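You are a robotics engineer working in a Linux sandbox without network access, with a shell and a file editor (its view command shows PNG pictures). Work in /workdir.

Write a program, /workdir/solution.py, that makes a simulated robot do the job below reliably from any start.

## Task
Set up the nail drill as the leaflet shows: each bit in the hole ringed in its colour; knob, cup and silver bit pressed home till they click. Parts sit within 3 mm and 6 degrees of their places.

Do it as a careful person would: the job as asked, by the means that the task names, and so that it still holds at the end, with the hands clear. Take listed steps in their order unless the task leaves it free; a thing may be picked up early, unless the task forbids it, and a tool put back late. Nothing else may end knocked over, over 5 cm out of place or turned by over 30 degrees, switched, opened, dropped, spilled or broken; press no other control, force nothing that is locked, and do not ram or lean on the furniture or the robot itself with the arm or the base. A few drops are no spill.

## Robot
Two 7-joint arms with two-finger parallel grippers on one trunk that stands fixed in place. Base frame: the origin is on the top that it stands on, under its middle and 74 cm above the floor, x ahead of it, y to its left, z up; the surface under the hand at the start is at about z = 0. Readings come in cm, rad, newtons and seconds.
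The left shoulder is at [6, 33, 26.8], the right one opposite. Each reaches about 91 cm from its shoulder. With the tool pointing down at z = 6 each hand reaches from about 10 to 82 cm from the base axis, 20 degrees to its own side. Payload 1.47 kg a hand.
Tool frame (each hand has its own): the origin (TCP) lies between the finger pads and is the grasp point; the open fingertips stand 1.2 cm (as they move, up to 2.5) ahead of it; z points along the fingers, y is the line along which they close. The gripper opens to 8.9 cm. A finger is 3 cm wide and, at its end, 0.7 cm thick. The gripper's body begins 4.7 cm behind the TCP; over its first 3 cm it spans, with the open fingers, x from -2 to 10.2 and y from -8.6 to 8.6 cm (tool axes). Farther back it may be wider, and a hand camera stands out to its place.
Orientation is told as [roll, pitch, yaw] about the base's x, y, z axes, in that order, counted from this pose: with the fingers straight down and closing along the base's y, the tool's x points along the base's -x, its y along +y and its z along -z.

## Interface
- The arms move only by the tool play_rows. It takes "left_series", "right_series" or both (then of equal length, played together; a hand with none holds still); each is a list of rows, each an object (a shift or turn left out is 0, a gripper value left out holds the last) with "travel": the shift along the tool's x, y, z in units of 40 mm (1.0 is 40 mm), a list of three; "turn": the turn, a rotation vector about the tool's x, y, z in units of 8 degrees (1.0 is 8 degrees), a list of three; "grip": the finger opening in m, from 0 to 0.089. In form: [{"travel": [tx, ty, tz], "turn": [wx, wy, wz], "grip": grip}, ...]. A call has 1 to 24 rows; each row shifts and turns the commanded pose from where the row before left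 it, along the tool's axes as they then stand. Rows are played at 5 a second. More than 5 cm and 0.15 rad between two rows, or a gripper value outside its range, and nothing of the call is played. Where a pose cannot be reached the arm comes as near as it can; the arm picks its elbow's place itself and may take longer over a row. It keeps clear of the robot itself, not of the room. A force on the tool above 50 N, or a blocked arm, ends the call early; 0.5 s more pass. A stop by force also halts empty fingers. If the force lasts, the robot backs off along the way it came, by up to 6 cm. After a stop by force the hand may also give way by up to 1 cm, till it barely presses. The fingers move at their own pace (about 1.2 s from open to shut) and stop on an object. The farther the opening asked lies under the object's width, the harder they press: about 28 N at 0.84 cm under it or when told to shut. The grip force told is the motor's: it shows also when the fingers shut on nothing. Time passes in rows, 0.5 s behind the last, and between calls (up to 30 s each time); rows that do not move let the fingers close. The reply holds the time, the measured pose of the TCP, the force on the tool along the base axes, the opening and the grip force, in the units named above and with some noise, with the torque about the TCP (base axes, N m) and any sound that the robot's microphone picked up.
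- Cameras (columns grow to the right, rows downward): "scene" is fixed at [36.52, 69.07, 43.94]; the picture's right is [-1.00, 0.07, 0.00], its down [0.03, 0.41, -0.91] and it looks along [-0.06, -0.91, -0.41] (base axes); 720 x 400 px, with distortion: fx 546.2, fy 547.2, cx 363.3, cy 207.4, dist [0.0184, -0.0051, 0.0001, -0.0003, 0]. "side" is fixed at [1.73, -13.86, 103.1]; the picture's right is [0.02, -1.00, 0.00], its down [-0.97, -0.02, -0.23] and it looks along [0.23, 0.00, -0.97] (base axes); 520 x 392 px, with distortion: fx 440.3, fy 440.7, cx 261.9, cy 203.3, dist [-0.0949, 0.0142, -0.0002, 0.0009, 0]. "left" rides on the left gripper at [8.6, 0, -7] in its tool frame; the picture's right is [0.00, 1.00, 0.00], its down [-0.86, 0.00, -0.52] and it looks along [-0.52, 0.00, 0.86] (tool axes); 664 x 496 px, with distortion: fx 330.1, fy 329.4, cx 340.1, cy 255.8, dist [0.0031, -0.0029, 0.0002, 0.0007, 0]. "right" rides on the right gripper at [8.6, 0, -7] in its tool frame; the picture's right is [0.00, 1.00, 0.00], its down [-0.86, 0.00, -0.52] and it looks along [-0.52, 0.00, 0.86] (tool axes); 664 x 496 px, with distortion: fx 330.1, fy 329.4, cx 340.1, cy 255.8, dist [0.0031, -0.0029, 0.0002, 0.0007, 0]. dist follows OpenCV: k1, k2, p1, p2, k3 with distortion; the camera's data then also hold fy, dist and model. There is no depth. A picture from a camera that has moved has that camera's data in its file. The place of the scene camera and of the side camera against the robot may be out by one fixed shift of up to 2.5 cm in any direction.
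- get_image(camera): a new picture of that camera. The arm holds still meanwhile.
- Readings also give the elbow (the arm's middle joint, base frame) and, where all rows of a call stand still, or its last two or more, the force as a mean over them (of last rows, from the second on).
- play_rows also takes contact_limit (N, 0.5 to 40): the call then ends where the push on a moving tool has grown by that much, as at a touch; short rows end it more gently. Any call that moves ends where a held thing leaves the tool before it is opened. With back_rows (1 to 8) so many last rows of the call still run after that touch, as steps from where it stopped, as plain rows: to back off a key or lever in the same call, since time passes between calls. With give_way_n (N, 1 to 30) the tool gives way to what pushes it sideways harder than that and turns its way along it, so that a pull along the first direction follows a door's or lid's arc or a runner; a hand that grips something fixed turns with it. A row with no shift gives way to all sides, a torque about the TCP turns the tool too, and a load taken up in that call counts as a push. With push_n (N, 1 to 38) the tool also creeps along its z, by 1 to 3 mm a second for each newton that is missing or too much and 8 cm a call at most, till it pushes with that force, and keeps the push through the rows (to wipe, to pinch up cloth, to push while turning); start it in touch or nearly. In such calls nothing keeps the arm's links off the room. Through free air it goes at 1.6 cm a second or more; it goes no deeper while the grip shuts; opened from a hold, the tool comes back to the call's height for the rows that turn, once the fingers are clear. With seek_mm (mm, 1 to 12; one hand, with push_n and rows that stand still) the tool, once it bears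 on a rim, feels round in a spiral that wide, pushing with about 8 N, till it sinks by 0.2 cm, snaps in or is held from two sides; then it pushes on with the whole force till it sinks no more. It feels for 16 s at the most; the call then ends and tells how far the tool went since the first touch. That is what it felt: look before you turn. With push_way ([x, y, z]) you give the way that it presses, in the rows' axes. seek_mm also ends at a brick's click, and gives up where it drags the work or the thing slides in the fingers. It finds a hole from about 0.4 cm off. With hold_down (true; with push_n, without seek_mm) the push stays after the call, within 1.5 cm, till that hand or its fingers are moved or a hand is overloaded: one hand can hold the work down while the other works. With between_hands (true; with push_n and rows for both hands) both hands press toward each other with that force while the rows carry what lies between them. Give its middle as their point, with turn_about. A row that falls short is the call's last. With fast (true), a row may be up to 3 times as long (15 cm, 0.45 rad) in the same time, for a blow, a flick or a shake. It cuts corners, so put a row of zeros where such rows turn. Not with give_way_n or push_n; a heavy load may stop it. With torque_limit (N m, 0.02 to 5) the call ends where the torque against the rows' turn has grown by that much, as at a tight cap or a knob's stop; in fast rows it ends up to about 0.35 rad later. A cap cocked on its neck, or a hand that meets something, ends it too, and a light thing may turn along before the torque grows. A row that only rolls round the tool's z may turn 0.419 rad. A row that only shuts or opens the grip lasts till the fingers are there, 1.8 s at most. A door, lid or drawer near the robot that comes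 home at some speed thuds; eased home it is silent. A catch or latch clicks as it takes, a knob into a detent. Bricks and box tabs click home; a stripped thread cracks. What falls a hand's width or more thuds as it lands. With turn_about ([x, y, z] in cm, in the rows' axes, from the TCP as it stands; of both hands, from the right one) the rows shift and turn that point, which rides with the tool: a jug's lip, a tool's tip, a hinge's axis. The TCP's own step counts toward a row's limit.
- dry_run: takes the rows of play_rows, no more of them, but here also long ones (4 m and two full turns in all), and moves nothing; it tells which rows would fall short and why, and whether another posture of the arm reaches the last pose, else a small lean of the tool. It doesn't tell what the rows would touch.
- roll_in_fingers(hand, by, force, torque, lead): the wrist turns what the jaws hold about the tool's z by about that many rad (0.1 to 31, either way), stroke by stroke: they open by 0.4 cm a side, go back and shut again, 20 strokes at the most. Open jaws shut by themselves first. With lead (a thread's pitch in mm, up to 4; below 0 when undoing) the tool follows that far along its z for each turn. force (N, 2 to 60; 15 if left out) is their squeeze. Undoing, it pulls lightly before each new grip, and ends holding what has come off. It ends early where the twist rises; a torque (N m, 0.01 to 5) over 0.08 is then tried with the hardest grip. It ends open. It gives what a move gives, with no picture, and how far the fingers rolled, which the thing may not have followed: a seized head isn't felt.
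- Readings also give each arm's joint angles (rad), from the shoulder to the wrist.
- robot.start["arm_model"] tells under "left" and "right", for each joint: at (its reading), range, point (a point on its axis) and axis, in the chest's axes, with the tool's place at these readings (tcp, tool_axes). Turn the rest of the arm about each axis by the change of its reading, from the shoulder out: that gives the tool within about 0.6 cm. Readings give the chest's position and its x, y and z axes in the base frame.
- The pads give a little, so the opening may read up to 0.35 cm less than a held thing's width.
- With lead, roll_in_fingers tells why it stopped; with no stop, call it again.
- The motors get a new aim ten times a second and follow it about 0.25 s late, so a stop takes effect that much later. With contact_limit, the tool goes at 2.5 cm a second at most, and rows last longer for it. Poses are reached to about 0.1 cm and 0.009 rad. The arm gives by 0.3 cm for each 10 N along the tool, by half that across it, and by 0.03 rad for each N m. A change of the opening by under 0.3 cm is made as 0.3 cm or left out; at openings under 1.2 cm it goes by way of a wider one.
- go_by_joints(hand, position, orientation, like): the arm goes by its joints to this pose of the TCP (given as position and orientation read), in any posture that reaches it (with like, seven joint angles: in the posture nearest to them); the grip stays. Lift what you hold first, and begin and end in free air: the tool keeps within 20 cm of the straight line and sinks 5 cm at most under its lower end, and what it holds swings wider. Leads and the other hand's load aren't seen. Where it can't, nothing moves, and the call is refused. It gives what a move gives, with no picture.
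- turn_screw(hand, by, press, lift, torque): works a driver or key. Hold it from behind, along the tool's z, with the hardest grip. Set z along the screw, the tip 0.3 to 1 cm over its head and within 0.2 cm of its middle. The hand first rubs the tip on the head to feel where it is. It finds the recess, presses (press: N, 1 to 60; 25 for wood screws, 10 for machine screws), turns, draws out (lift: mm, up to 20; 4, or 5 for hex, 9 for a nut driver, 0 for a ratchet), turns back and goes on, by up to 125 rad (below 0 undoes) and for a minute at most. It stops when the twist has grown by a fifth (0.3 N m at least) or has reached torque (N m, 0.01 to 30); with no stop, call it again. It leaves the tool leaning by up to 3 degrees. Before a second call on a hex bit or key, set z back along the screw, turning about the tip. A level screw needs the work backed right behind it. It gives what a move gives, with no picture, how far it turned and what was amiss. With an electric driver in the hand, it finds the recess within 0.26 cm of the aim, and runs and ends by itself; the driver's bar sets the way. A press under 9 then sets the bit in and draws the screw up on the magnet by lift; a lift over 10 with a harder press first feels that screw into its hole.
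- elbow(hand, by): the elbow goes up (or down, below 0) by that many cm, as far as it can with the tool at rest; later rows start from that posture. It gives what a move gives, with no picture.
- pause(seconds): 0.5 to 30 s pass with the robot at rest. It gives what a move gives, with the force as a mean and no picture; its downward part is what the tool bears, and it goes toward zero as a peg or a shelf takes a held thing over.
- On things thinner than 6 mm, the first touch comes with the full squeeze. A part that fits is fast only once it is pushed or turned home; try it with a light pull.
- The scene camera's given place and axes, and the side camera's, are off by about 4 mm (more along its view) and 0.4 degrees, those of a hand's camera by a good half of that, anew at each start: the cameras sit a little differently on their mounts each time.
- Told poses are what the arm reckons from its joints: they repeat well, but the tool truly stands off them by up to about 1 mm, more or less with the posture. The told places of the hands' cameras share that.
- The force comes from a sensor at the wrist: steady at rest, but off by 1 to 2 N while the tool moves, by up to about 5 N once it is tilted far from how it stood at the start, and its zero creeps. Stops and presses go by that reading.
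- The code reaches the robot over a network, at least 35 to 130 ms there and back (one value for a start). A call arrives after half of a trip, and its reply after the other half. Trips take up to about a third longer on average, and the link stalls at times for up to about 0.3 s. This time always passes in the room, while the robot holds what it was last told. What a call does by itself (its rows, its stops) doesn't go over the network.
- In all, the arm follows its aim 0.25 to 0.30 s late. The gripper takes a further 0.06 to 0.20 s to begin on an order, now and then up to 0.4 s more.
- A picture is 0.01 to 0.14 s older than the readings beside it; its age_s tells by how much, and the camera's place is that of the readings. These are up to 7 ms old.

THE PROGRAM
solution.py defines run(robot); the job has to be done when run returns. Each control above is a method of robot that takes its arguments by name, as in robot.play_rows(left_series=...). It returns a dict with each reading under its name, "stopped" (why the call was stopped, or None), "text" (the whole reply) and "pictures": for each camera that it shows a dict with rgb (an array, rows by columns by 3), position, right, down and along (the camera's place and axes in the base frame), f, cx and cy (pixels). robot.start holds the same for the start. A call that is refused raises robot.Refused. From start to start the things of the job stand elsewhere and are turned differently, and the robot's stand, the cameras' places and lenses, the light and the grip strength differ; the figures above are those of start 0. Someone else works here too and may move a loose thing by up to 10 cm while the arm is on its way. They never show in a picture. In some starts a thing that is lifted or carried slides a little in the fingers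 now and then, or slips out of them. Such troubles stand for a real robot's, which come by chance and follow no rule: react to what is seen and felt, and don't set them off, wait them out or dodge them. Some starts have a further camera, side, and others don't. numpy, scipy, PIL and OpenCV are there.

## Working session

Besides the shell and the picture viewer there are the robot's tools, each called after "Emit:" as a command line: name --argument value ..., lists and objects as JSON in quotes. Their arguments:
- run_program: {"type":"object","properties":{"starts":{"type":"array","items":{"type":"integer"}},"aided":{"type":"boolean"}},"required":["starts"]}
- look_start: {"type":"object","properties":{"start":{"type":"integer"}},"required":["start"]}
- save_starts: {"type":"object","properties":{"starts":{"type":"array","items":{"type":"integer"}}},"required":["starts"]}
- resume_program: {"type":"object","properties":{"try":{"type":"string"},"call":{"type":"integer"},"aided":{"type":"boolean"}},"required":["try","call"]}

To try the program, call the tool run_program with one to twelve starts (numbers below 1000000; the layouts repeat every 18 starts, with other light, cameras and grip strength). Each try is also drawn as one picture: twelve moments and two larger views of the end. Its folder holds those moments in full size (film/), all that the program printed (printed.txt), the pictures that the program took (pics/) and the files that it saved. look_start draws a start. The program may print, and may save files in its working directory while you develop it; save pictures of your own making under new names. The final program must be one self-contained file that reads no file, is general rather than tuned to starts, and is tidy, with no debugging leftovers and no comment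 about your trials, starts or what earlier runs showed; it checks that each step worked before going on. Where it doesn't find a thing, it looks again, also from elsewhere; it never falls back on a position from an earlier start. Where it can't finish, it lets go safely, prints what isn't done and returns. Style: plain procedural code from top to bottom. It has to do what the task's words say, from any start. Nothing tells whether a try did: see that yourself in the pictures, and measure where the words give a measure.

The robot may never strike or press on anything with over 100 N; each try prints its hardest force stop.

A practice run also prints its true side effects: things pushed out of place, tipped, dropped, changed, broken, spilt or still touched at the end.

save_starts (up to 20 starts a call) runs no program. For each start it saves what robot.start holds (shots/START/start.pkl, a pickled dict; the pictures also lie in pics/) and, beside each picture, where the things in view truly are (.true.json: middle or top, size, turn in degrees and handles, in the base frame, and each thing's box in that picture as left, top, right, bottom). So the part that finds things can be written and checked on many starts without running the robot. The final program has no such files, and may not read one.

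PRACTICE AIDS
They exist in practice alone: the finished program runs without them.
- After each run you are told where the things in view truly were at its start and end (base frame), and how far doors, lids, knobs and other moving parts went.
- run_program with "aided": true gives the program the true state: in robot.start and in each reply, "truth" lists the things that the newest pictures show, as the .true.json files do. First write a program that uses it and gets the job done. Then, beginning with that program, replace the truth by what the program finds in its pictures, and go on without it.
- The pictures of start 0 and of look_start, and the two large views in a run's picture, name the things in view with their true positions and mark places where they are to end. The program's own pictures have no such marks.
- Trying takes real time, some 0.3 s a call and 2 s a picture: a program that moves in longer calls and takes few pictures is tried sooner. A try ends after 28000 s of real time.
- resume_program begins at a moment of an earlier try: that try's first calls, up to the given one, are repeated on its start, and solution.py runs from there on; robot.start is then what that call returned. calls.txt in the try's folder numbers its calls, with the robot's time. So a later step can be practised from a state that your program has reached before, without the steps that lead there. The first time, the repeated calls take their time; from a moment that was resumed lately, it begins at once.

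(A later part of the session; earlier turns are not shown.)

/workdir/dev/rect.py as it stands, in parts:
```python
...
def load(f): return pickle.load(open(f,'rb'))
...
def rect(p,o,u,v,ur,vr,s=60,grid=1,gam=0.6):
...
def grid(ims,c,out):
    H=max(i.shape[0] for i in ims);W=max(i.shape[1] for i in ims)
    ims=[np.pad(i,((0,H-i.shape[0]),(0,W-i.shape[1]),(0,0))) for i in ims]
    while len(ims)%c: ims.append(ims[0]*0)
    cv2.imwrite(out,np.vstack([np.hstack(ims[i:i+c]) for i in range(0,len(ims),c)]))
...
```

Emit:
run_program --starts '[7,13,17,10]'

```text
start 7: the program ran to its end; ended at 56 s after 48 calls; force stops 1, the hardest at 50 N; side effects: none; picture: runs/006_start7/film.png
truly, at the start (base frame, cm): bit block middle [13.3, 10.7, 1.7], turned -37.0 degrees; green bullet bit middle [34.6, 20.6, 3.0], turned 87.0 degrees; yellow barrel bit middle [35.0, 30.2, 2.8], turned 87.0 degrees; pink cone bit middle [34.2, 14.2, 2.8], turned 87.0 degrees; blue ball bit middle [44.5, 7.8, 0.4], turned -93.0 degrees; white flame bit middle [34.4, 17.4, 2.8], turned 87.0 degrees; red drum bit middle [21.8, 24.0, 0.6], turned -3.0 degrees; wire brush middle [34.1, 11.1, 3.7], turned 87.0 degrees; orange sanding sleeve middle [46.5, -8.3, 1.0], turned 86.0 degrees; orange sanding sleeve middle [17.2, -10.7, 1.0], turned 168.0 degrees; purple sanding sleeve middle [33.2, -26.8, 1.0], turned 6.0 degrees; purple sanding sleeve middle [27.3, -26.2, 1.0], turned -31.0 degrees; clear hood middle [48.4, 29.9, 2.8], turned 40.0 degrees; drill handpiece middle [44.8, -23.1, 1.8], turned -2.0 degrees; speed knob middle [42.0, -12.4, 0.9], turned 77.0 degrees; charging cup middle [39.7, -35.1, 1.8], turned 146.0 degrees
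truly, at the end (base frame, cm): bit block middle [13.3, 10.7, 1.7], turned -37.0 degrees; green bullet bit middle [34.6, 20.6, 3.0], turned 87.0 degrees; yellow barrel bit middle [35.0, 30.2, 2.8], turned 87.0 degrees; pink cone bit middle [34.2, 14.2, 2.8], turned 87.0 degrees; blue ball bit middle [44.5, 7.8, 0.4], turned -93.0 degrees; white flame bit middle [34.4, 17.4, 2.8], turned 87.0 degrees; red drum bit middle [21.8, 24.0, 0.6], turned -3.0 degrees; wire brush middle [34.1, 11.1, 3.7], turned 87.0 degrees; orange sanding sleeve middle [46.5, -8.3, 1.0], turned 86.0 degrees; orange sanding sleeve middle [17.2, -10.7, 1.0], turned 168.0 degrees; purple sanding sleeve middle [33.2, -26.8, 1.0], turned 6.0 degrees; purple sanding sleeve middle [27.3, -26.2, 1.0], turned -31.0 degrees; clear hood middle [48.4, 29.9, 2.8], turned 40.0 degrees; drill handpiece middle [44.8, -23.1, 1.8], turned -2.0 degrees; speed knob middle [42.0, -12.4, 0.9], turned 77.0 degrees; charging cup middle [39.7, -35.1, 1.8], turned 146.0 degrees
22.05, -4.96, 2.45] [-0.002, -0.002, -0.002] [0.867, -0.01, 0.185, 2.777, -0.002, 0.375, -2.087] [0.1, 0.0, 0.8] 0.0 0.1 39.2 stopped in row 7 (right hand): the force on the tool changed by as much as was asked; the commanded pose now lies on the row's line, as far along as the tool got
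zero [22.04, -4.97, 2.45] [0.0, -0.004, -0.002] [0.867, -0.012, 0.185, 2.779, -0.002, 0.374, -2.086] [0.0, -0.1, 0.5] 0.0 0.0 40.2 None
up [22.0, -5.0, 3.17] [0.0, -0.002, -0.002] [0.869, -0.042, 0.187, 2.779, 0.014, 0.403, -2.096] [-0.3, -0.6, -0.3] 0.0 0.0 41.0 None
push [22.03, -4.96, 2.43] [-0.002, 0.0, 0.0] [0.866, -0.01, 0.187, 2.775, 0.0, 0.377, -2.089] [-1.9, -3.6, 9.7] 0.0 0.1 43.6 None
angles: [0.866, -0.01, 0.187, 2.775, 0.0, 0.377, -2.089]
right_elbow: [8.4, -28.72, 56.19]
right joints allow a turn about the tool's z of: [5.061, -0.873]
chest position: [-0.01, -0.0, 26.79]
chest axes: [[1.0, 0.0, 0.0001], [0.0, 1.0, 0.0], [-0.0001, 0.0, 1.0]]
stops so far: 1, the hardest at 50 N
zero [22.03, -4.95, 2.43] [-0.002, 0.0, 0.0] [0.866, -0.01, 0.187, 2.775, 0.0, 0.377, -2.089] [-2.0, -3.6, 9.6] 0.0 0.0 44.6 None
up [22.01, -4.99, 3.06] [0.0, -0.002, -0.002] [0.867, -0.037, 0.188, 2.779, 0.01, 0.4, -2.094] [0.0, 0.2, 0.0] 0.0 0.1 45.4 None
up [21.99, -4.95, 4.13] [0.0, -0.004, 0.0] [0.869, -0.079, 0.19, 2.775, 0.028, 0.443, -2.107] [0.0, -0.1, -0.1] 0.0 0.1 46.3 None
g0.01 [22.01, -4.95, 4.12] [0.0, -0.004, -0.002] [0.869, -0.079, 0.19, 2.775, 0.028, 0.443, -2.107] [-0.1, -0.1, 0.1] 0.99 0.2 48.0 None
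g0.015 [22.01, -4.95, 4.12] [0.0, -0.004, -0.002] [0.869, -0.079, 0.19, 2.775, 0.028, 0.443, -2.107] [-0.1, -0.3, 0.0] 1.47 0.1 48.9 None
g0.017 [22.01, -4.95, 4.12] [0.0, -0.004, -0.002] [0.869, -0.079, 0.19, 2.775, 0.028, 0.443, -2.107] [-0.2, -0.1, 0.0] 1.79 0.1 50.3 None
g0.019 [22.01, -4.95, 4.12] [0.0, -0.004, -0.002] [0.869, -0.079, 0.19, 2.775, 0.028, 0.443, -2.107] [-0.2, -0.1, 0.0] 1.79 0.2 51.1 None
g0.014 [22.01, -4.95, 4.12] [0.0, -0.004, -0.002] [0.869, -0.079, 0.19, 2.775, 0.028, 0.443, -2.107] [-0.1, -0.3, 0.0] 1.4 0.0 52.1 None
g0.008 [22.01, -4.95, 4.11] [0.0, -0.004, -0.002] [0.869, -0.079, 0.19, 2.775, 0.028, 0.442, -2.107] [-0.2, -0.2, 0.2] 0.81 0.0 53.1 None
g0.006 [22.01, -4.95, 4.11] [0.0, -0.004, -0.002] [0.869, -0.079, 0.19, 2.775, 0.028, 0.442, -2.107] [0.1, -0.4, 0.0] 0.6 0.1 54.5 None
g0.011 [22.01, -4.95, 4.11] [0.0, -0.004, -0.002] [0.869, -0.079, 0.19, 2.775, 0.028, 0.442, -2.107] [-0.1, -0.3, 0.1] 1.13 0.0 55.6 None
wall 46.50097346305847

start 13: the program ran to its end; ended at 55 s after 48 calls; force stops 1, the hardest at 50 N; side effects: none; picture: runs/006_start13/film.png
truly, at the start (base frame, cm): bit block middle [8.6, 10.6, 1.7], turned 178.0 degrees; green bullet bit middle [29.5, 18.3, 3.0], turned 90.0 degrees; yellow barrel bit middle [29.5, 27.9, 2.8], turned 90.0 degrees; pink cone bit middle [29.5, 11.9, 2.8], turned 90.0 degrees; blue ball bit middle [14.1, 24.0, 0.4], turned 92.0 degrees; white flame bit middle [29.5, 15.1, 2.8], turned 90.0 degrees; red drum bit middle [7.2, 19.4, 0.6], turned 83.0 degrees; wire brush middle [29.5, 8.8, 3.7], turned 90.0 degrees; orange sanding sleeve middle [18.0, -35.6, 1.0], turned 23.0 degrees; orange sanding sleeve middle [44.6, -26.2, 1.0], turned 24.0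 degrees; purple sanding sleeve middle [39.2, -21.8, 1.0], turned -113.0 degrees; purple sanding sleeve middle [29.4, -49.8, 1.0], turned -155.0 degrees; clear hood middle [47.0, 22.3, 2.8], turned -55.0 degrees; drill handpiece middle [29.2, -34.4, 1.8], turned -26.0 degrees; speed knob middle [44.1, -14.6, 0.9], turned -50.0 degrees; charging cup middle [11.1, -18.5, 1.8], turned 19.0 degrees
truly, at the end (base frame, cm): bit block middle [8.6, 10.6, 1.7], turned 178.0 degrees; green bullet bit middle [29.5, 18.3, 3.0], turned 90.0 degrees; yellow barrel bit middle [29.5, 27.9, 2.8], turned 90.0 degrees; pink cone bit middle [29.5, 11.9, 2.8], turned 90.0 degrees; blue ball bit middle [14.1, 24.0, 0.4], turned 92.0 degrees; white flame bit middle [29.5, 15.1, 2.8], turned 90.0 degrees; red drum bit middle [7.2, 19.4, 0.6], turned 83.0 degrees; wire brush middle [29.5, 8.8, 3.7], turned 90.0 degrees; orange sanding sleeve middle [18.0, -35.6, 1.0], turned 23.0 degrees; orange sanding sleeve middle [44.6, -26.2, 1.0], turned 24.0 degrees; purple sanding sleeve middle [39.2, -21.8, 1.0], turned -113.0 degrees; purple sanding sleeve middle [29.4, -49.8, 1.0], turned -155.0 degrees; clear hood middle [47.0, 22.3, 2.8], turned -55.0 degrees; drill handpiece middle [29.2, -34.4, 1.8], turned -26.0 degrees; speed knob middle [44.1, -14.6, 0.9], turned -50.0 degrees; charging cup middle [11.1, -18.5, 1.8], turned 19.0 degrees
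42] [-0.011, 0.002, 0.0] [1.192, -0.192, -0.147, 2.751, -0.056, 0.592, -2.047] [0.4, 0.1, 0.2] 0.0 22.4 38.8 stopped in row 7 (right hand): the force on the tool changed by as much as was asked; the commanded pose now lies on the row's line, as far along as the tool got
zero [22.01, -5.02, 7.42] [-0.011, 0.003, 0.0] [1.192, -0.192, -0.147, 2.751, -0.054, 0.592, -2.049] [0.2, 0.0, 0.6] 0.0 22.3 39.8 None
up [22.01, -5.06, 8.19] [-0.009, 0.002, 0.0] [1.189, -0.22, -0.145, 2.747, -0.058, 0.621, -2.046] [0.0, 0.2, -0.1] 0.0 22.5 40.6 None
push [21.98, -5.02, 7.42] [-0.011, 0.002, 0.0] [1.189, -0.192, -0.145, 2.752, -0.054, 0.59, -2.047] [-1.9, -3.5, 9.2] 0.0 21.8 43.2 None
ngles: [1.189, -0.192, -0.145, 2.752, -0.054, 0.59, -2.047]
right_elbow: [6.49, -33.7, 56.6]
right joints allow a turn about the tool's z of: [5.236, -1.047]
chest position: [0.01, 0.0, 26.79]
chest axes: [[1.0, 0.0, 0.0001], [0.0, 1.0, 0.0], [-0.0001, 0.0, 1.0]]
stops so far: 1, the hardest at 50 N
zero [21.98, -5.02, 7.42] [-0.011, 0.002, 0.0] [1.189, -0.192, -0.145, 2.752, -0.054, 0.59, -2.047] [-1.9, -3.5, 9.1] 0.0 21.8 44.2 None
up [21.96, -5.1, 8.07] [-0.009, 0.002, 0.0] [1.187, -0.215, -0.141, 2.749, -0.058, 0.616, -2.047] [0.2, 0.2, -0.1] 0.0 22.4 45.0 None
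up [22.02, -4.98, 9.09] [-0.009, 0.002, 0.0] [1.185, -0.244, -0.14, 2.737, -0.059, 0.656, -2.046] [0.0, 0.3, 0.0] 0.0 22.4 45.8 None
g0.01 [22.02, -4.98, 9.08] [-0.009, 0.002, 0.0] [1.185, -0.244, -0.14, 2.737, -0.059, 0.656, -2.046] [0.0, 0.2, 0.1] 1.01 0.0 47.0 None
g0.015 [22.02, -4.98, 9.07] [-0.009, 0.002, 0.0] [1.185, -0.244, -0.14, 2.737, -0.059, 0.656, -2.046] [0.1, 0.2, 0.0] 1.49 0.1 48.0 None
g0.017 [22.02, -4.98, 9.07] [-0.009, 0.002, 0.0] [1.185, -0.244, -0.14, 2.737, -0.059, 0.656, -2.046] [0.0, 0.2, 0.0] 1.8 0.0 49.4 None
g0.019 [22.02, -4.98, 9.07] [-0.009, 0.002, 0.0] [1.185, -0.244, -0.14, 2.737, -0.059, 0.656, -2.046] [0.0, 0.2, 0.2] 1.8 0.1 50.2 None
g0.014 [22.03, -4.98, 9.07] [-0.009, 0.002, 0.0] [1.185, -0.244, -0.14, 2.737, -0.059, 0.656, -2.046] [-0.1, 0.1, 0.2] 1.39 0.1 51.1 None
g0.008 [22.02, -4.98, 9.07] [-0.009, 0.002, 0.0] [1.185, -0.244, -0.14, 2.737, -0.059, 0.656, -2.046] [0.0, 0.1, 0.1] 0.79 0.1 52.2 None
g0.006 [22.03, -4.98, 9.06] [-0.009, 0.002, 0.0] [1.185, -0.243, -0.14, 2.737, -0.059, 0.656, -2.046] [0.0, 0.2, 0.1] 0.6 0.1 53.5 None
g0.011 [22.03, -4.98, 9.06] [-0.009, 0.002, 0.0] [1.185, -0.243, -0.14, 2.737, -0.059, 0.656, -2.046] [0.0, 0.1, 0.1] 1.08 0.0 54.5 None
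wall 49.019328594207764

start 17: the program ran to its end; ended at 58 s after 48 calls; force stops 0; side effects: none; picture: runs/006_start17/film.png
truly, at the start (base frame, cm): bit block middle [12.5, 17.6, 1.7], turned -104.0 degrees; green bullet bit middle [33.0, 24.7, 3.0], turned 89.0 degrees; yellow barrel bit middle [33.1, 34.3, 2.8], turned 89.0 degrees; pink cone bit middle [32.9, 18.3, 2.8], turned 89.0 degrees; blue ball bit middle [20.4, 3.3, 0.4], turned -136.0 degrees; white flame bit middle [32.9, 21.5, 2.8], turned 89.0 degrees; red drum bit middle [38.9, 37.4, 0.6], turned 57.0 degrees; wire brush middle [32.8, 15.2, 3.7], turned 89.0 degrees; orange sanding sleeve middle [44.0, -10.2, 1.0], turned -105.0 degrees; orange sanding sleeve middle [38.6, -37.1, 1.0], turned -26.0 degrees; purple sanding sleeve middle [23.7, -33.4, 1.0], turned -136.0 degrees; purple sanding sleeve middle [14.3, -20.3, 1.0], turned 129.0 degrees; clear hood middle [51.2, 19.0, 2.8], turned -137.0 degrees; drill handpiece middle [40.5, -28.3, 1.8], turned 15.0 degrees; speed knob middle [17.7, -32.4, 0.9], turned 120.0 degrees; charging cup middle [42.3, 5.6, 1.8], turned 143.0 degrees
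truly, at the end (base frame, cm): bit block middle [12.5, 17.6, 1.7], turned -104.0 degrees; green bullet bit middle [33.0, 24.7, 3.0], turned 89.0 degrees; yellow barrel bit middle [33.1, 34.3, 2.8], turned 89.0 degrees; pink cone bit middle [32.9, 18.3, 2.8], turned 89.0 degrees; blue ball bit middle [20.4, 3.3, 0.4], turned -136.0 degrees; white flame bit middle [32.9, 21.5, 2.8], turned 89.0 degrees; red drum bit middle [38.9, 37.4, 0.6], turned 57.0 degrees; wire brush middle [32.8, 15.2, 3.7], turned 89.0 degrees; orange sanding sleeve middle [44.0, -10.2, 1.0], turned -105.0 degrees; orange sanding sleeve middle [38.6, -37.1, 1.0], turned -26.0 degrees; purple sanding sleeve middle [23.7, -33.4, 1.0], turned -136.0 degrees; purple sanding sleeve middle [14.3, -20.3, 1.0], turned 129.0 degrees; clear hood middle [51.2, 19.0, 2.8], turned -137.0 degrees; drill handpiece middle [40.5, -28.3, 1.8], turned 15.0 degrees; speed knob middle [17.7, -32.4, 0.9], turned 120.0 degrees; charging cup middle [42.3, 5.6, 1.8], turned 143.0 degrees
1.98, -4.98, 2.47] [-0.005, 0.0, -0.003] [0.859, -0.01, 0.195, 2.775, 0.0, 0.382, -2.084] [-0.3, -0.2, 0.6] 0.0 23.0 41.4 stopped in row 7 (right hand): the force on the tool changed by as much as was asked; the commanded pose now lies on the row's line, as far along as the tool got
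zero [21.99, -4.97, 2.47] [-0.003, 0.0, -0.003] [0.859, -0.01, 0.195, 2.775, 0.0, 0.38, -2.084] [0.1, 0.2, 0.3] 0.0 23.2 42.5 None
up [21.96, -5.04, 3.24] [-0.003, 0.0, -0.003] [0.86, -0.044, 0.197, 2.777, 0.017, 0.412, -2.096] [-0.1, 0.1, -0.2] 0.0 22.9 43.3 None
push [21.96, -4.99, 2.45] [-0.005, 0.0, -0.002] [0.857, -0.01, 0.197, 2.775, -0.002, 0.382, -2.084] [-2.7, -4.1, 12.1] 0.0 22.5 46.0 None
ight_gripper_force: 22.5
right_joint angles: [0.857, -0.01, 0.197, 2.775, -0.002, 0.382, -2.084]
right_elbow: [8.41, -28.7, 56.2]
right joints allow a turn about the tool's z of: [5.061, -0.873]
chest position: [0.0, -0.01, 26.8]
chest axes: [[1.0, 0.0, 0.0001], [0.0, 1.0, 0.0], [-0.0001, 0.0, 1.0]]
zero [21.96, -4.99, 2.45] [-0.005, 0.0, -0.002] [0.857, -0.01, 0.197, 2.775, -0.002, 0.382, -2.084] [-2.7, -4.1, 12.1] 0.0 22.5 47.1 None
up [21.97, -4.97, 3.08] [-0.003, 0.0, -0.003] [0.857, -0.037, 0.199, 2.775, 0.014, 0.405, -2.094] [0.0, 0.1, -0.2] 0.0 22.8 48.1 None
up [21.97, -5.03, 4.12] [-0.003, 0.0, -0.002] [0.86, -0.079, 0.201, 2.775, 0.031, 0.447, -2.108] [-0.1, 0.2, -0.2] 0.0 22.8 48.9 None
g0.01 [21.98, -4.99, 4.1] [0.001, 0.0, -0.002] [0.86, -0.079, 0.199, 2.777, 0.037, 0.443, -2.112] [0.0, 0.2, -0.2] 0.99 0.0 50.2 None
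g0.015 [21.98, -4.99, 4.1] [0.001, 0.0, -0.002] [0.86, -0.079, 0.199, 2.777, 0.035, 0.442, -2.112] [0.0, 0.5, -0.1] 1.5 0.1 51.2 None
g0.017 [21.98, -4.99, 4.09] [0.001, 0.0, -0.002] [0.86, -0.079, 0.199, 2.777, 0.035, 0.442, -2.112] [0.0, 0.3, -0.1] 1.8 0.1 52.6 None
g0.019 [21.98, -4.99, 4.09] [0.001, 0.0, -0.002] [0.86, -0.079, 0.199, 2.777, 0.035, 0.442, -2.112] [-0.2, 0.3, -0.2] 1.8 0.1 53.5 None
g0.014 [21.98, -4.99, 4.09] [0.001, 0.0, -0.002] [0.86, -0.079, 0.199, 2.777, 0.035, 0.442, -2.112] [-0.1, 0.4, -0.1] 1.39 0.1 54.6 None
g0.008 [21.98, -4.99, 4.09] [0.001, 0.0, -0.002] [0.86, -0.079, 0.199, 2.777, 0.035, 0.442, -2.112] [-0.1, 0.3, -0.2] 0.82 0.0 55.6 None
g0.006 [21.98, -5.0, 4.09] [0.001, 0.0, -0.002] [0.86, -0.079, 0.199, 2.777, 0.035, 0.442, -2.112] [0.1, 0.3, -0.2] 0.61 0.1 57.0 None
g0.011 [21.98, -5.0, 4.08] [0.001, 0.0, -0.002] [0.86, -0.079, 0.199, 2.777, 0.035, 0.442, -2.112] [0.2, 0.3, -0.3] 1.12 0.0 58.1 None
wall 48.09535789489746

start 10: the program ran to its end; ended at 55 s after 48 calls; force stops 1, the hardest at 50 N; side effects: none; picture: runs/006_start10/film.png
truly, at the start (base frame, cm): bit block middle [11.8, 19.7, 1.7], turned 22.0 degrees; green bullet bit middle [31.6, 24.1, 3.0], turned 84.0 degrees; yellow barrel bit middle [32.6, 33.7, 2.8], turned 84.0 degrees; pink cone bit middle [31.0, 17.8, 2.8], turned 84.0 degrees; blue ball bit middle [48.6, -0.9, 0.4], turned 15.0 degrees; white flame bit middle [31.3, 21.0, 2.8], turned 84.0 degrees; red drum bit middle [52.8, 31.3, 0.6], turned -52.0 degrees; wire brush middle [30.6, 14.7, 3.7], turned 84.0 degrees; orange sanding sleeve middle [25.1, -23.2, 1.0], turned 6.0 degrees; orange sanding sleeve middle [46.6, -30.5, 1.0], turned -159.0 degrees;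 purple sanding sleeve middle [32.0, -46.0, 1.0], turned 104.0 degrees; purple sanding sleeve middle [34.2, -40.7, 1.0], turned 163.0 degrees; clear hood middle [45.2, 15.0, 2.8], turned -75.0 degrees; drill handpiece middle [39.5, -33.8, 1.8], turned 14.0 degrees; speed knob middle [14.5, 3.0, 0.9], turned 87.0 degrees; charging cup middle [16.6, -20.6, 1.8], turned -26.0 degrees
truly, at the end (base frame, cm): bit block middle [11.8, 19.7, 1.7], turned 22.0 degrees; green bullet bit middle [31.6, 24.1, 3.0], turned 84.0 degrees; yellow barrel bit middle [32.6, 33.7, 2.8], turned 84.0 degrees; pink cone bit middle [31.0, 17.8, 2.8], turned 84.0 degrees; blue ball bit middle [48.6, -0.9, 0.4], turned 15.0 degrees; white flame bit middle [31.3, 21.0, 2.8], turned 84.0 degrees; red drum bit middle [52.8, 31.3, 0.6], turned -52.0 degrees; wire brush middle [30.6, 14.7, 3.7], turned 84.0 degrees; orange sanding sleeve middle [25.1, -23.2, 1.0], turned 6.0 degrees; orange sanding sleeve middle [46.6, -30.5, 1.0], turned -159.0 degrees; purple sanding sleeve middle [32.0, -46.0, 1.0], turned 104.0 degrees; purple sanding sleeve middle [34.2, -40.7, 1.0], turned 163.0 degrees; clear hood middle [45.2, 15.0, 2.8], turned -75.0 degrees; drill handpiece middle [39.5, -33.8, 1.8], turned 14.0 degrees; speed knob middle [14.5, 3.0, 0.9], turned 87.0 degrees; charging cup middle [16.6, -20.6, 1.8], turned -26.0 degrees
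04] [0.829, -0.014, 0.223, 2.779, 0.01, 0.375, -2.094] [-0.1, 0.3, 0.1] 0.0 19.9 41.0 None
up [21.98, -5.02, 3.21] [0.002, 0.0, -0.002] [0.831, -0.045, 0.225, 2.78, 0.028, 0.405, -2.107] [-0.1, 0.0, -0.3] 0.0 20.3 41.9 None
STOP stopped in row 4 (right hand): the force on the tool passed its limit at 50 N (the readings are from after the stop); the commanded pose is now the measured one
push [22.01, -4.95, 2.49] [0.0, 0.0, -0.004] [0.827, -0.012, 0.227, 2.777, 0.009, 0.377, -2.093] [-0.3, 0.0, 0.4] 0.0 19.8 43.3 stopped in row 4 (right hand): the force on the tool passed its limit at 50 N (the readings are from after the stop); the commanded pose is now the measured one
26.81]
chest axes: [[1.0, 0.0, 0.0], [0.0, 1.0, 0.0], [0.0, 0.0, 1.0]]
head pan, tilt: [-0.197, 1.161]
stops so far: 1, the hardest at 50 N
stopped in row 4 (right hand): the force on the tool passed its limit at 50 N (the readings are from after the stop); the commanded pose is now the measured one
zero [22.02, -4.93, 2.49] [0.002, 0.0, -0.004] [0.827, -0.012, 0.227, 2.777, 0.009, 0.375, -2.094] [-0.1, 0.0, 0.1] 0.0 20.4 44.3 None
up [22.0, -4.89, 3.51] [0.002, 0.0, -0.002] [0.831, -0.054, 0.229, 2.775, 0.031, 0.419, -2.11] [0.1, -0.1, -0.5] 0.0 20.2 45.4 None
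up [22.0, -4.96, 4.51] [0.002, 0.0, -0.004] [0.834, -0.094, 0.229, 2.775, 0.049, 0.457, -2.122] [0.1, -0.2, -0.3] 0.0 20.2 46.2 None
g0.01 [22.0, -4.97, 4.49] [0.002, 0.0, -0.004] [0.834, -0.093, 0.229, 2.775, 0.049, 0.457, -2.122] [0.0, 0.0, -0.3] 0.99 0.1 47.2 None
g0.015 [22.0, -4.97, 4.49] [0.002, 0.0, -0.004] [0.834, -0.093, 0.229, 2.775, 0.049, 0.456, -2.122] [0.1, -0.1, -0.6] 1.47 0.0 48.2 None
g0.017 [22.0, -4.97, 4.48] [0.002, 0.0, -0.004] [0.834, -0.093, 0.229, 2.775, 0.049, 0.456, -2.122] [-0.2, -0.2, -0.4] 1.8 0.1 49.6 None
g0.019 [22.0, -4.97, 4.48] [0.002, 0.0, -0.004] [0.834, -0.093, 0.229, 2.775, 0.049, 0.456, -2.122] [0.0, -0.3, -0.5] 1.8 0.1 50.4 None
g0.014 [22.0, -4.97, 4.48] [0.002, 0.0, -0.004] [0.834, -0.093, 0.229, 2.775, 0.049, 0.456, -2.122] [-0.1, -0.3, -0.6] 1.41 0.0 51.2 None
g0.008 [22.0, -4.97, 4.47] [0.002, 0.0, -0.004] [0.834, -0.093, 0.229, 2.775, 0.049, 0.456, -2.122] [-0.2, -0.3, -0.5] 0.79 0.0 52.2 None
g0.006 [22.01, -4.97, 4.47] [0.002, 0.0, -0.004] [0.834, -0.093, 0.229, 2.775, 0.049, 0.456, -2.122] [0.0, -0.1, -0.7] 0.55 0.0 53.6 None
g0.011 [22.01, -4.97, 4.46] [0.002, 0.0, -0.004] [0.834, -0.093, 0.229, 2.775, 0.049, 0.456, -2.122] [-0.1, 0.0, -0.6] 1.03 0.0 54.6 None
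wall 43.88499069213867
```

```bash
cd /workdir; ls runs; cat runs/*start7/printed.txt | cut -c1-300; tail -qn1 runs/00[6-9]*/printed.txt
```

```text
002_start12
003_start0
004_start0
005_start0
006_start10
006_start13
006_start17
006_start7
move right [ 22. -15.  30.] err [-0.08 -0.07 -0.03] [ 0.11 -0.17  0.  ] F [-0.1, -0.1, 0.1] w 8.88 t 1.6 []
gbj [21.99, -5.0, 10.02] [-0.003, -0.004, -0.002] [0.901, -0.278, 0.162, 2.735, 0.063, 0.684, -2.133] [0.1, 0.3, 0.3] 8.88 0.1 3.3 None
[ 0.87917116 -0.27982022  0.18198598  2.73642397  0.07928937  0.68226925
 -2.14900563]
y.03 [22.0, -5.02, 10.02] [-0.001, -0.004, -0.002] [0.901, -0.279, 0.161, 2.737, 0.065, 0.682, -2.135] [0.1, 0.1, 0.3] 8.88 0.1 4.1 None
y.03 [22.0, -5.02, 10.02] [-0.001, -0.004, -0.002] [0.901, -0.279, 0.161, 2.737, 0.065, 0.682, -2.135] [0.2, 0.3, 0.4] 8.88 0.0 5.1 None
y.03 [22.04, -4.89, 10.0] [-0.001, -0.004, -0.002] [0.901, -0.276, 0.161, 2.733, 0.063, 0.682, -2.133] [0.1, 0.0, 0.3] 8.88 0.1 5.8 None
y.03 [22.03, -4.9, 10.0] [-0.001, -0.004, -0.002] [0.901, -0.276, 0.161, 2.733, 0.063, 0.682, -2.133] [0.0, 0.0, -0.1] 8.88 0.0 6.7 None
y.03 [22.03, -4.9, 10.0] [-0.001, -0.004, -0.002] [0.901, -0.276, 0.161, 2.733, 0.063, 0.682, -2.133] [0.1, -0.1, 0.0] 8.88 0.1 7.5 None
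y.03 [21.97, -4.78, 10.02] [-0.001, -0.004, -0.002] [0.902, -0.272, 0.164, 2.73, 0.065, 0.681, -2.129] [-0.2, 0.1, 0.2] 8.88 0.3 8.2 None
y.03 [21.98, -4.79, 10.02] [-0.001, -0.004, -0.002] [0.902, -0.272, 0.164, 2.73, 0.065, 0.681, -2.129] [0.0, 0.1, 0.1] 8.88 0.1 9.1 None
y.03 [21.98, -4.79, 10.02] [-0.001, -0.004, -0.002] [0.902, -0.272, 0.164, 2.73, 0.065, 0.681, -2.129] [0.1, 0.1, 0.2] 8.88 0.0 9.9 None
y.03 [21.98, -4.79, 10.02] [-0.001, -0.004, -0.002] [0.902, -0.272, 0.164, 2.73, 0.065, 0.681, -2.129] [0.1, 0.2, 0.4] 8.88 0.2 10.7 None
y.03 [22.03, -4.7, 10.02] [-0.001, -0.004, -0.002] [0.902, -0.269, 0.164, 2.728, 0.063, 0.681, -2.129] [0.1, 0.1, 0.4] 8.88 0.1 11.5 None
y.03 [22.03, -4.7, 10.02] [-0.001, -0.004, -0.002] [0.902, -0.269, 0.164, 2.728, 0.063, 0.681, -2.129] [0.1, 0.1, 0.1] 8.88 0.0 12.3 None
y.03 [22.03, -4.7, 10.02] [-0.001, -0.004, -0.002] [0.902, -0.269, 0.164, 2.728, 0.063, 0.681, -2.129] [-0.1, -0.1, 0.4] 8.88 0.0 13.1 None
y.03 [22.05, -4.59, 10.01] [-0.001, -0.004, -0.002] [0.902, -0.265, 0.164, 2.724, 0.063, 0.681, -2.128] [-0.1, -0.1, 0.2] 8.88 0.0 13.9 None
y.03 [22.05, -4.59, 10.01] [-0.001, -0.004, -0.002] [0.902, -0.265, 0.164, 2.724, 0.063, 0.681, -2.128] [0.0, 0.0, 0.0] 8.88 0.1 14.7 None
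gbj [21.99, -5.04, 10.0] [-0.001, -0.004, -0.002] [0.901, -0.281, 0.161, 2.738, 0.065, 0.681, -2.135] [-0.1, 0.0, 0.0] 8.88 0.1 15.6 None
gbj [21.99, -5.03, 10.0] [-0.001, -0.004, -0.002] [0.901, -0.281, 0.161, 2.737, 0.065, 0.682, -2.135] [0.1, 0.0, 0.1] 8.88 0.0 16.4 None
gbj [21.98, -5.04, 10.0] [-0.001, -0.004, -0.002] [0.901, -0.281, 0.161, 2.737, 0.065, 0.682, -2.135] [0.2, -0.1, 0.2] 8.88 0.0 17.2 None
shut [21.99, -5.04, 9.99] [-0.001, -0.004, -0.002] [0.901, -0.279, 0.161, 2.737, 0.065, 0.681, -2.135] [-0.1, 0.0, -0.1] 0.0 18.2 19.2 None
down [22.01, -4.95, 4.02] [-0.003, -0.004, -0.002] [0.883, -0.073, 0.176, 2.773, 0.021, 0.442, -2.101] [0.3, -0.2, 0.0] 0.0 17.3 20.2 None
STOP stopped in row 5 (right hand): the force on the tool passed its limit at 50 N (the readings are from after the stop); the commanded pose is now the measured one
touch0.5 [22.04, -5.0, 2.47] [0.0, -0.002, -0.002] [0.876, -0.012, 0.176, 2.779, 0.0, 0.375, -2.087] [0.0, -0.1, -0.2] 0.07 0.9 21.7 stopped in row 5 (right hand): the force on the tool passed its limit at 50 N (the readings are from after the stop); the commanded pose is now the measured one
clock: 21.7
left_position: [40.94, 21.58, 32.87]
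left_orientation: [0.0, 0.0, 0.0]
left_contact_force: [-0.1, 0.2, 0.3]
left_wrist_torque: [-0.03, 0.0, 0.0]
left_width: 8.88
left_gripper_force: 0.1
left_joint angles: [1.365, -0.595, -0.782, 2.105, -0.408, 1.492, -2.429]
left_elbow: [6.9, 46.79, 53.09]
right_position: [22.04, -5.0, 2.47]
right_orientation: [0.0, -0.002, -0.002]
right_contact_force: [0.0, -0.1, -0.2]
right_wrist_torque: [0.03, -0.02, 0.0]
right_width: 0.07
right_gripper_force: 0.9
right_joint angles: [0.876, -0.012, 0.176, 2.779, 0.0, 0.375, -2.087]
right_elbow: [8.4, -28.7, 56.19]
right joints allow a turn about the tool's z of: [5.061, -0.873]
chest position: [-0.01, -0.0, 26.79]
chest axes: [[1.0, 0.0, 0.0], [0.0, 1.0, 0.0], [0.0, 0.0, 1.0]]
stops so far: 1, the hardest at 50 N
stopped in row 5 (right hand): the force on the tool passed its limit at 50 N (the readings are from after the stop); the commanded pose is now the measured one
zero [22.03, -5.0, 2.46] [0.0, -0.004, -0.002] [0.876, -0.012, 0.176, 2.779, -0.002, 0.374, -2.087] [0.0, 0.2, 0.4] 0.0 0.0 22.7 None
up [21.99, -5.03, 3.18] [0.0, -0.004, -0.002] [0.878, -0.044, 0.178, 2.78, 0.012, 0.403, -2.096] [-0.1, -0.1, 0.2] 0.0 0.1 23.5 None
STOP stopped in row 6 (right hand): the force on the tool changed by as much as was asked; the commanded pose now lies on the row's line, as far along as the tool got
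touch0.2 [22.03, -4.96, 2.45] [-0.002, -0.002, -0.002] [0.874, -0.01, 0.178, 2.777, -0.002, 0.375, -2.087] [-0.1, -0.1, 0.3] 0.0 0.1 25.2 stopped in row 6 (right hand): the force on the tool changed by as much as was asked; the commanded pose now lies on the row's line, as far along as the tool got
zero [22.02, -4.98, 2.45] [0.0, -0.002, -0.002] [0.874, -0.012, 0.178, 2.779, -0.002, 0.375, -2.086] [0.0, 0.0, 0.2] 0.0 0.1 26.2 None
up [21.98, -5.01, 3.25] [0.0, -0.004, -0.002] [0.876, -0.045, 0.18, 2.78, 0.014, 0.407, -2.098] [-0.1, 0.0, 0.1] 0.0 0.1 27.0 None
STOP stopped in row 10 (right hand): the force on the tool changed by as much as was asked; the commanded pose now lies on the row's line, as far along as the tool got
touch0.1 [22.02, -4.95, 2.45] [0.0, -0.002, -0.002] [0.873, -0.01, 0.182, 2.777, -0.002, 0.375, -2.086] [0.1, 0.1, 0.4] 0.0 0.0 29.6 stopped in row 10 (right hand): the force on the tool changed by as much as was asked; the commanded pose now lies on the row's line, as far along as the tool got
zero [22.01, -4.96, 2.45] [0.0, -0.004, -0.002] [0.873, -0.012, 0.182, 2.779, -0.002, 0.375, -2.086] [0.0, 0.0, 0.3] 0.0 0.0 30.6 None
up [22.0, -5.01, 3.22] [0.0, -0.004, -0.002] [0.874, -0.044, 0.183, 2.779, 0.014, 0.405, -2.096] [0.0, -0.3, 0.0] 0.0 0.1 31.4 None
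STOP stopped in row 17 (right hand): the force on the tool changed by as much as was asked; the commanded pose now lies on the row's line, as far along as the tool got
touch0.05 [22.02, -4.94, 2.45] [0.0, -0.002, -0.002] [0.871, -0.01, 0.182, 2.777, -0.002, 0.375, -2.086] [0.1, 0.0, 0.5] 0.0 0.1 35.5 stopped in row 17 (right hand): the force on the tool changed by as much as was asked; the commanded pose now lies on the row's line, as far along as the tool got
zero [22.02, -4.95, 2.45] [0.0, -0.004, -0.002] [0.871, -0.012, 0.182, 2.779, -0.002, 0.374, -2.086] [0.2, -0.1, 0.4] 0.0 0.0 36.5 None
up [22.02, -4.99, 3.23] [0.0, -0.004, -0.002] [0.873, -0.044, 0.183, 2.779, 0.014, 0.405, -2.098] [-0.3, -0.2, -0.1] 0.0 0.1 37.3 None
STOP stopped in row 7 (right hand): the force on the tool changed by as much as was asked; the commanded pose now lies on the row's line, as far along as the tool got
touch0.2 [22.05, -4.96, 2.45] [-0.002, -0.002, -0.002] [0.867, -0.01, 0.185, 2.777, -0.002, 0.375, -2.087] [0.1, 0.0, 0.8] 0.0 0.1 39.2 stopped in row 7 (right hand): the force on the tool changed by as much as was asked; the commanded pose now lies on the row's line, as far along as the tool got
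zero [22.04, -4.97, 2.45] [0.0, -0.004, -0.002] [0.867, -0.012, 0.185, 2.779, -0.002, 0.374, -2.086] [0.0, -0.1, 0.5] 0.0 0.0 40.2 None
up [22.0, -5.0, 3.17] [0.0, -0.002, -0.002] [0.869, -0.042, 0.187, 2.779, 0.014, 0.403, -2.096] [-0.3, -0.6, -0.3] 0.0 0.0 41.0 None
push [22.03, -4.96, 2.43] [-0.002, 0.0, 0.0] [0.866, -0.01, 0.187, 2.775, 0.0, 0.377, -2.089] [-1.9, -3.6, 9.7] 0.0 0.1 43.6 None
angles: [0.866, -0.01, 0.187, 2.775, 0.0, 0.377, -2.089]
right_elbow: [8.4, -28.72, 56.19]
right joints allow a turn about the tool's z of: [5.061, -0.873]
chest position: [-0.01, -0.0, 26.79]
chest axes: [[1.0, 0.0, 0.0001], [0.0, 1.0, 0.0], [-0.0001, 0.0, 1.0]]
stops so far: 1, the hardest at 50 N
zero [22.03, -4.95, 2.43] [-0.002, 0.0, 0.0] [0.866, -0.01, 0.187, 2.775, 0.0, 0.377, -2.089] [-2.0, -3.6, 9.6] 0.0 0.0 44.6 None
up [22.01, -4.99, 3.06] [0.0, -0.002, -0.002] [0.867, -0.037, 0.188, 2.779, 0.01, 0.4, -2.094] [0.0, 0.2, 0.0] 0.0 0.1 45.4 None
up [21.99, -4.95, 4.13] [0.0, -0.004, 0.0] [0.869, -0.079, 0.19, 2.775, 0.028, 0.443, -2.107] [0.0, -0.1, -0.1] 0.0 0.1 46.3 None
g0.01 [22.01, -4.95, 4.12] [0.0, -0.004, -0.002] [0.869, -0.079, 0.19, 2.775, 0.028, 0.443, -2.107] [-0.1, -0.1, 0.1] 0.99 0.2 48.0 None
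g0.015 [22.01, -4.95, 4.12] [0.0, -0.004, -0.002] [0.869, -0.079, 0.19, 2.775, 0.028, 0.443, -2.107] [-0.1, -0.3, 0.0] 1.47 0.1 48.9 None
g0.017 [22.01, -4.95, 4.12] [0.0, -0.004, -0.002] [0.869, -0.079, 0.19, 2.775, 0.028, 0.443, -2.107] [-0.2, -0.1, 0.0] 1.79 0.1 50.3 None
g0.019 [22.01, -4.95, 4.12] [0.0, -0.004, -0.002] [0.869, -0.079, 0.19, 2.775, 0.028, 0.443, -2.107] [-0.2, -0.1, 0.0] 1.79 0.2 51.1 None
g0.014 [22.01, -4.95, 4.12] [0.0, -0.004, -0.002] [0.869, -0.079, 0.19, 2.775, 0.028, 0.443, -2.107] [-0.1, -0.3, 0.0] 1.4 0.0 52.1 None
g0.008 [22.01, -4.95, 4.11] [0.0, -0.004, -0.002] [0.869, -0.079, 0.19, 2.775, 0.028, 0.442, -2.107] [-0.2, -0.2, 0.2] 0.81 0.0 53.1 None
g0.006 [22.01, -4.95, 4.11] [0.0, -0.004, -0.002] [0.869, -0.079, 0.19, 2.775, 0.028, 0.442, -2.107] [0.1, -0.4, 0.0] 0.6 0.1 54.5 None
g0.011 [22.01, -4.95, 4.11] [0.0, -0.004, -0.002] [0.869, -0.079, 0.19, 2.775, 0.028, 0.442, -2.107] [-0.1, -0.3, 0.1] 1.13 0.0 55.6 None
wall 46.50097346305847
wall 43.88499069213867
wall 49.019328594207764
wall 48.09535789489746
wall 46.50097346305847
```

```bash
cd /workdir/dev; python3 - <<'E'
from rect import *
import json
ims=[]
for st in (13,17,14,16,12,10):
    s=load(f'../shots/{st}/start.pkl')
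    p=s['pictures']['scene' if st!=10 else 'side']
    a=np.array(p['along']);
    if st==12: ims.append(rect(p,[0,0,0],[0,1,0],[0,0,-1],(-25,25),(-45,5),12,5))
    else: ims.append(rect(p,[0,0,0],[1,0,0],[0,0,-1],(-25,25),(-45,5),12,5))
ims.append(rect(load('../runs/005_start0/fing_r0.089.pkl'),[0,0,11],[1,0,0],[0,1,0],(-12,12),(-12,12),24,2))
ims.append(rect(load('../runs/004_start0/cup_a.pkl'),[0,0,0],[1,0,0],[0,1,0],(-12,12),(-12,12),24,2))
grid(ims,4,'../v/a.png')
E
```

```text
(no output)
```

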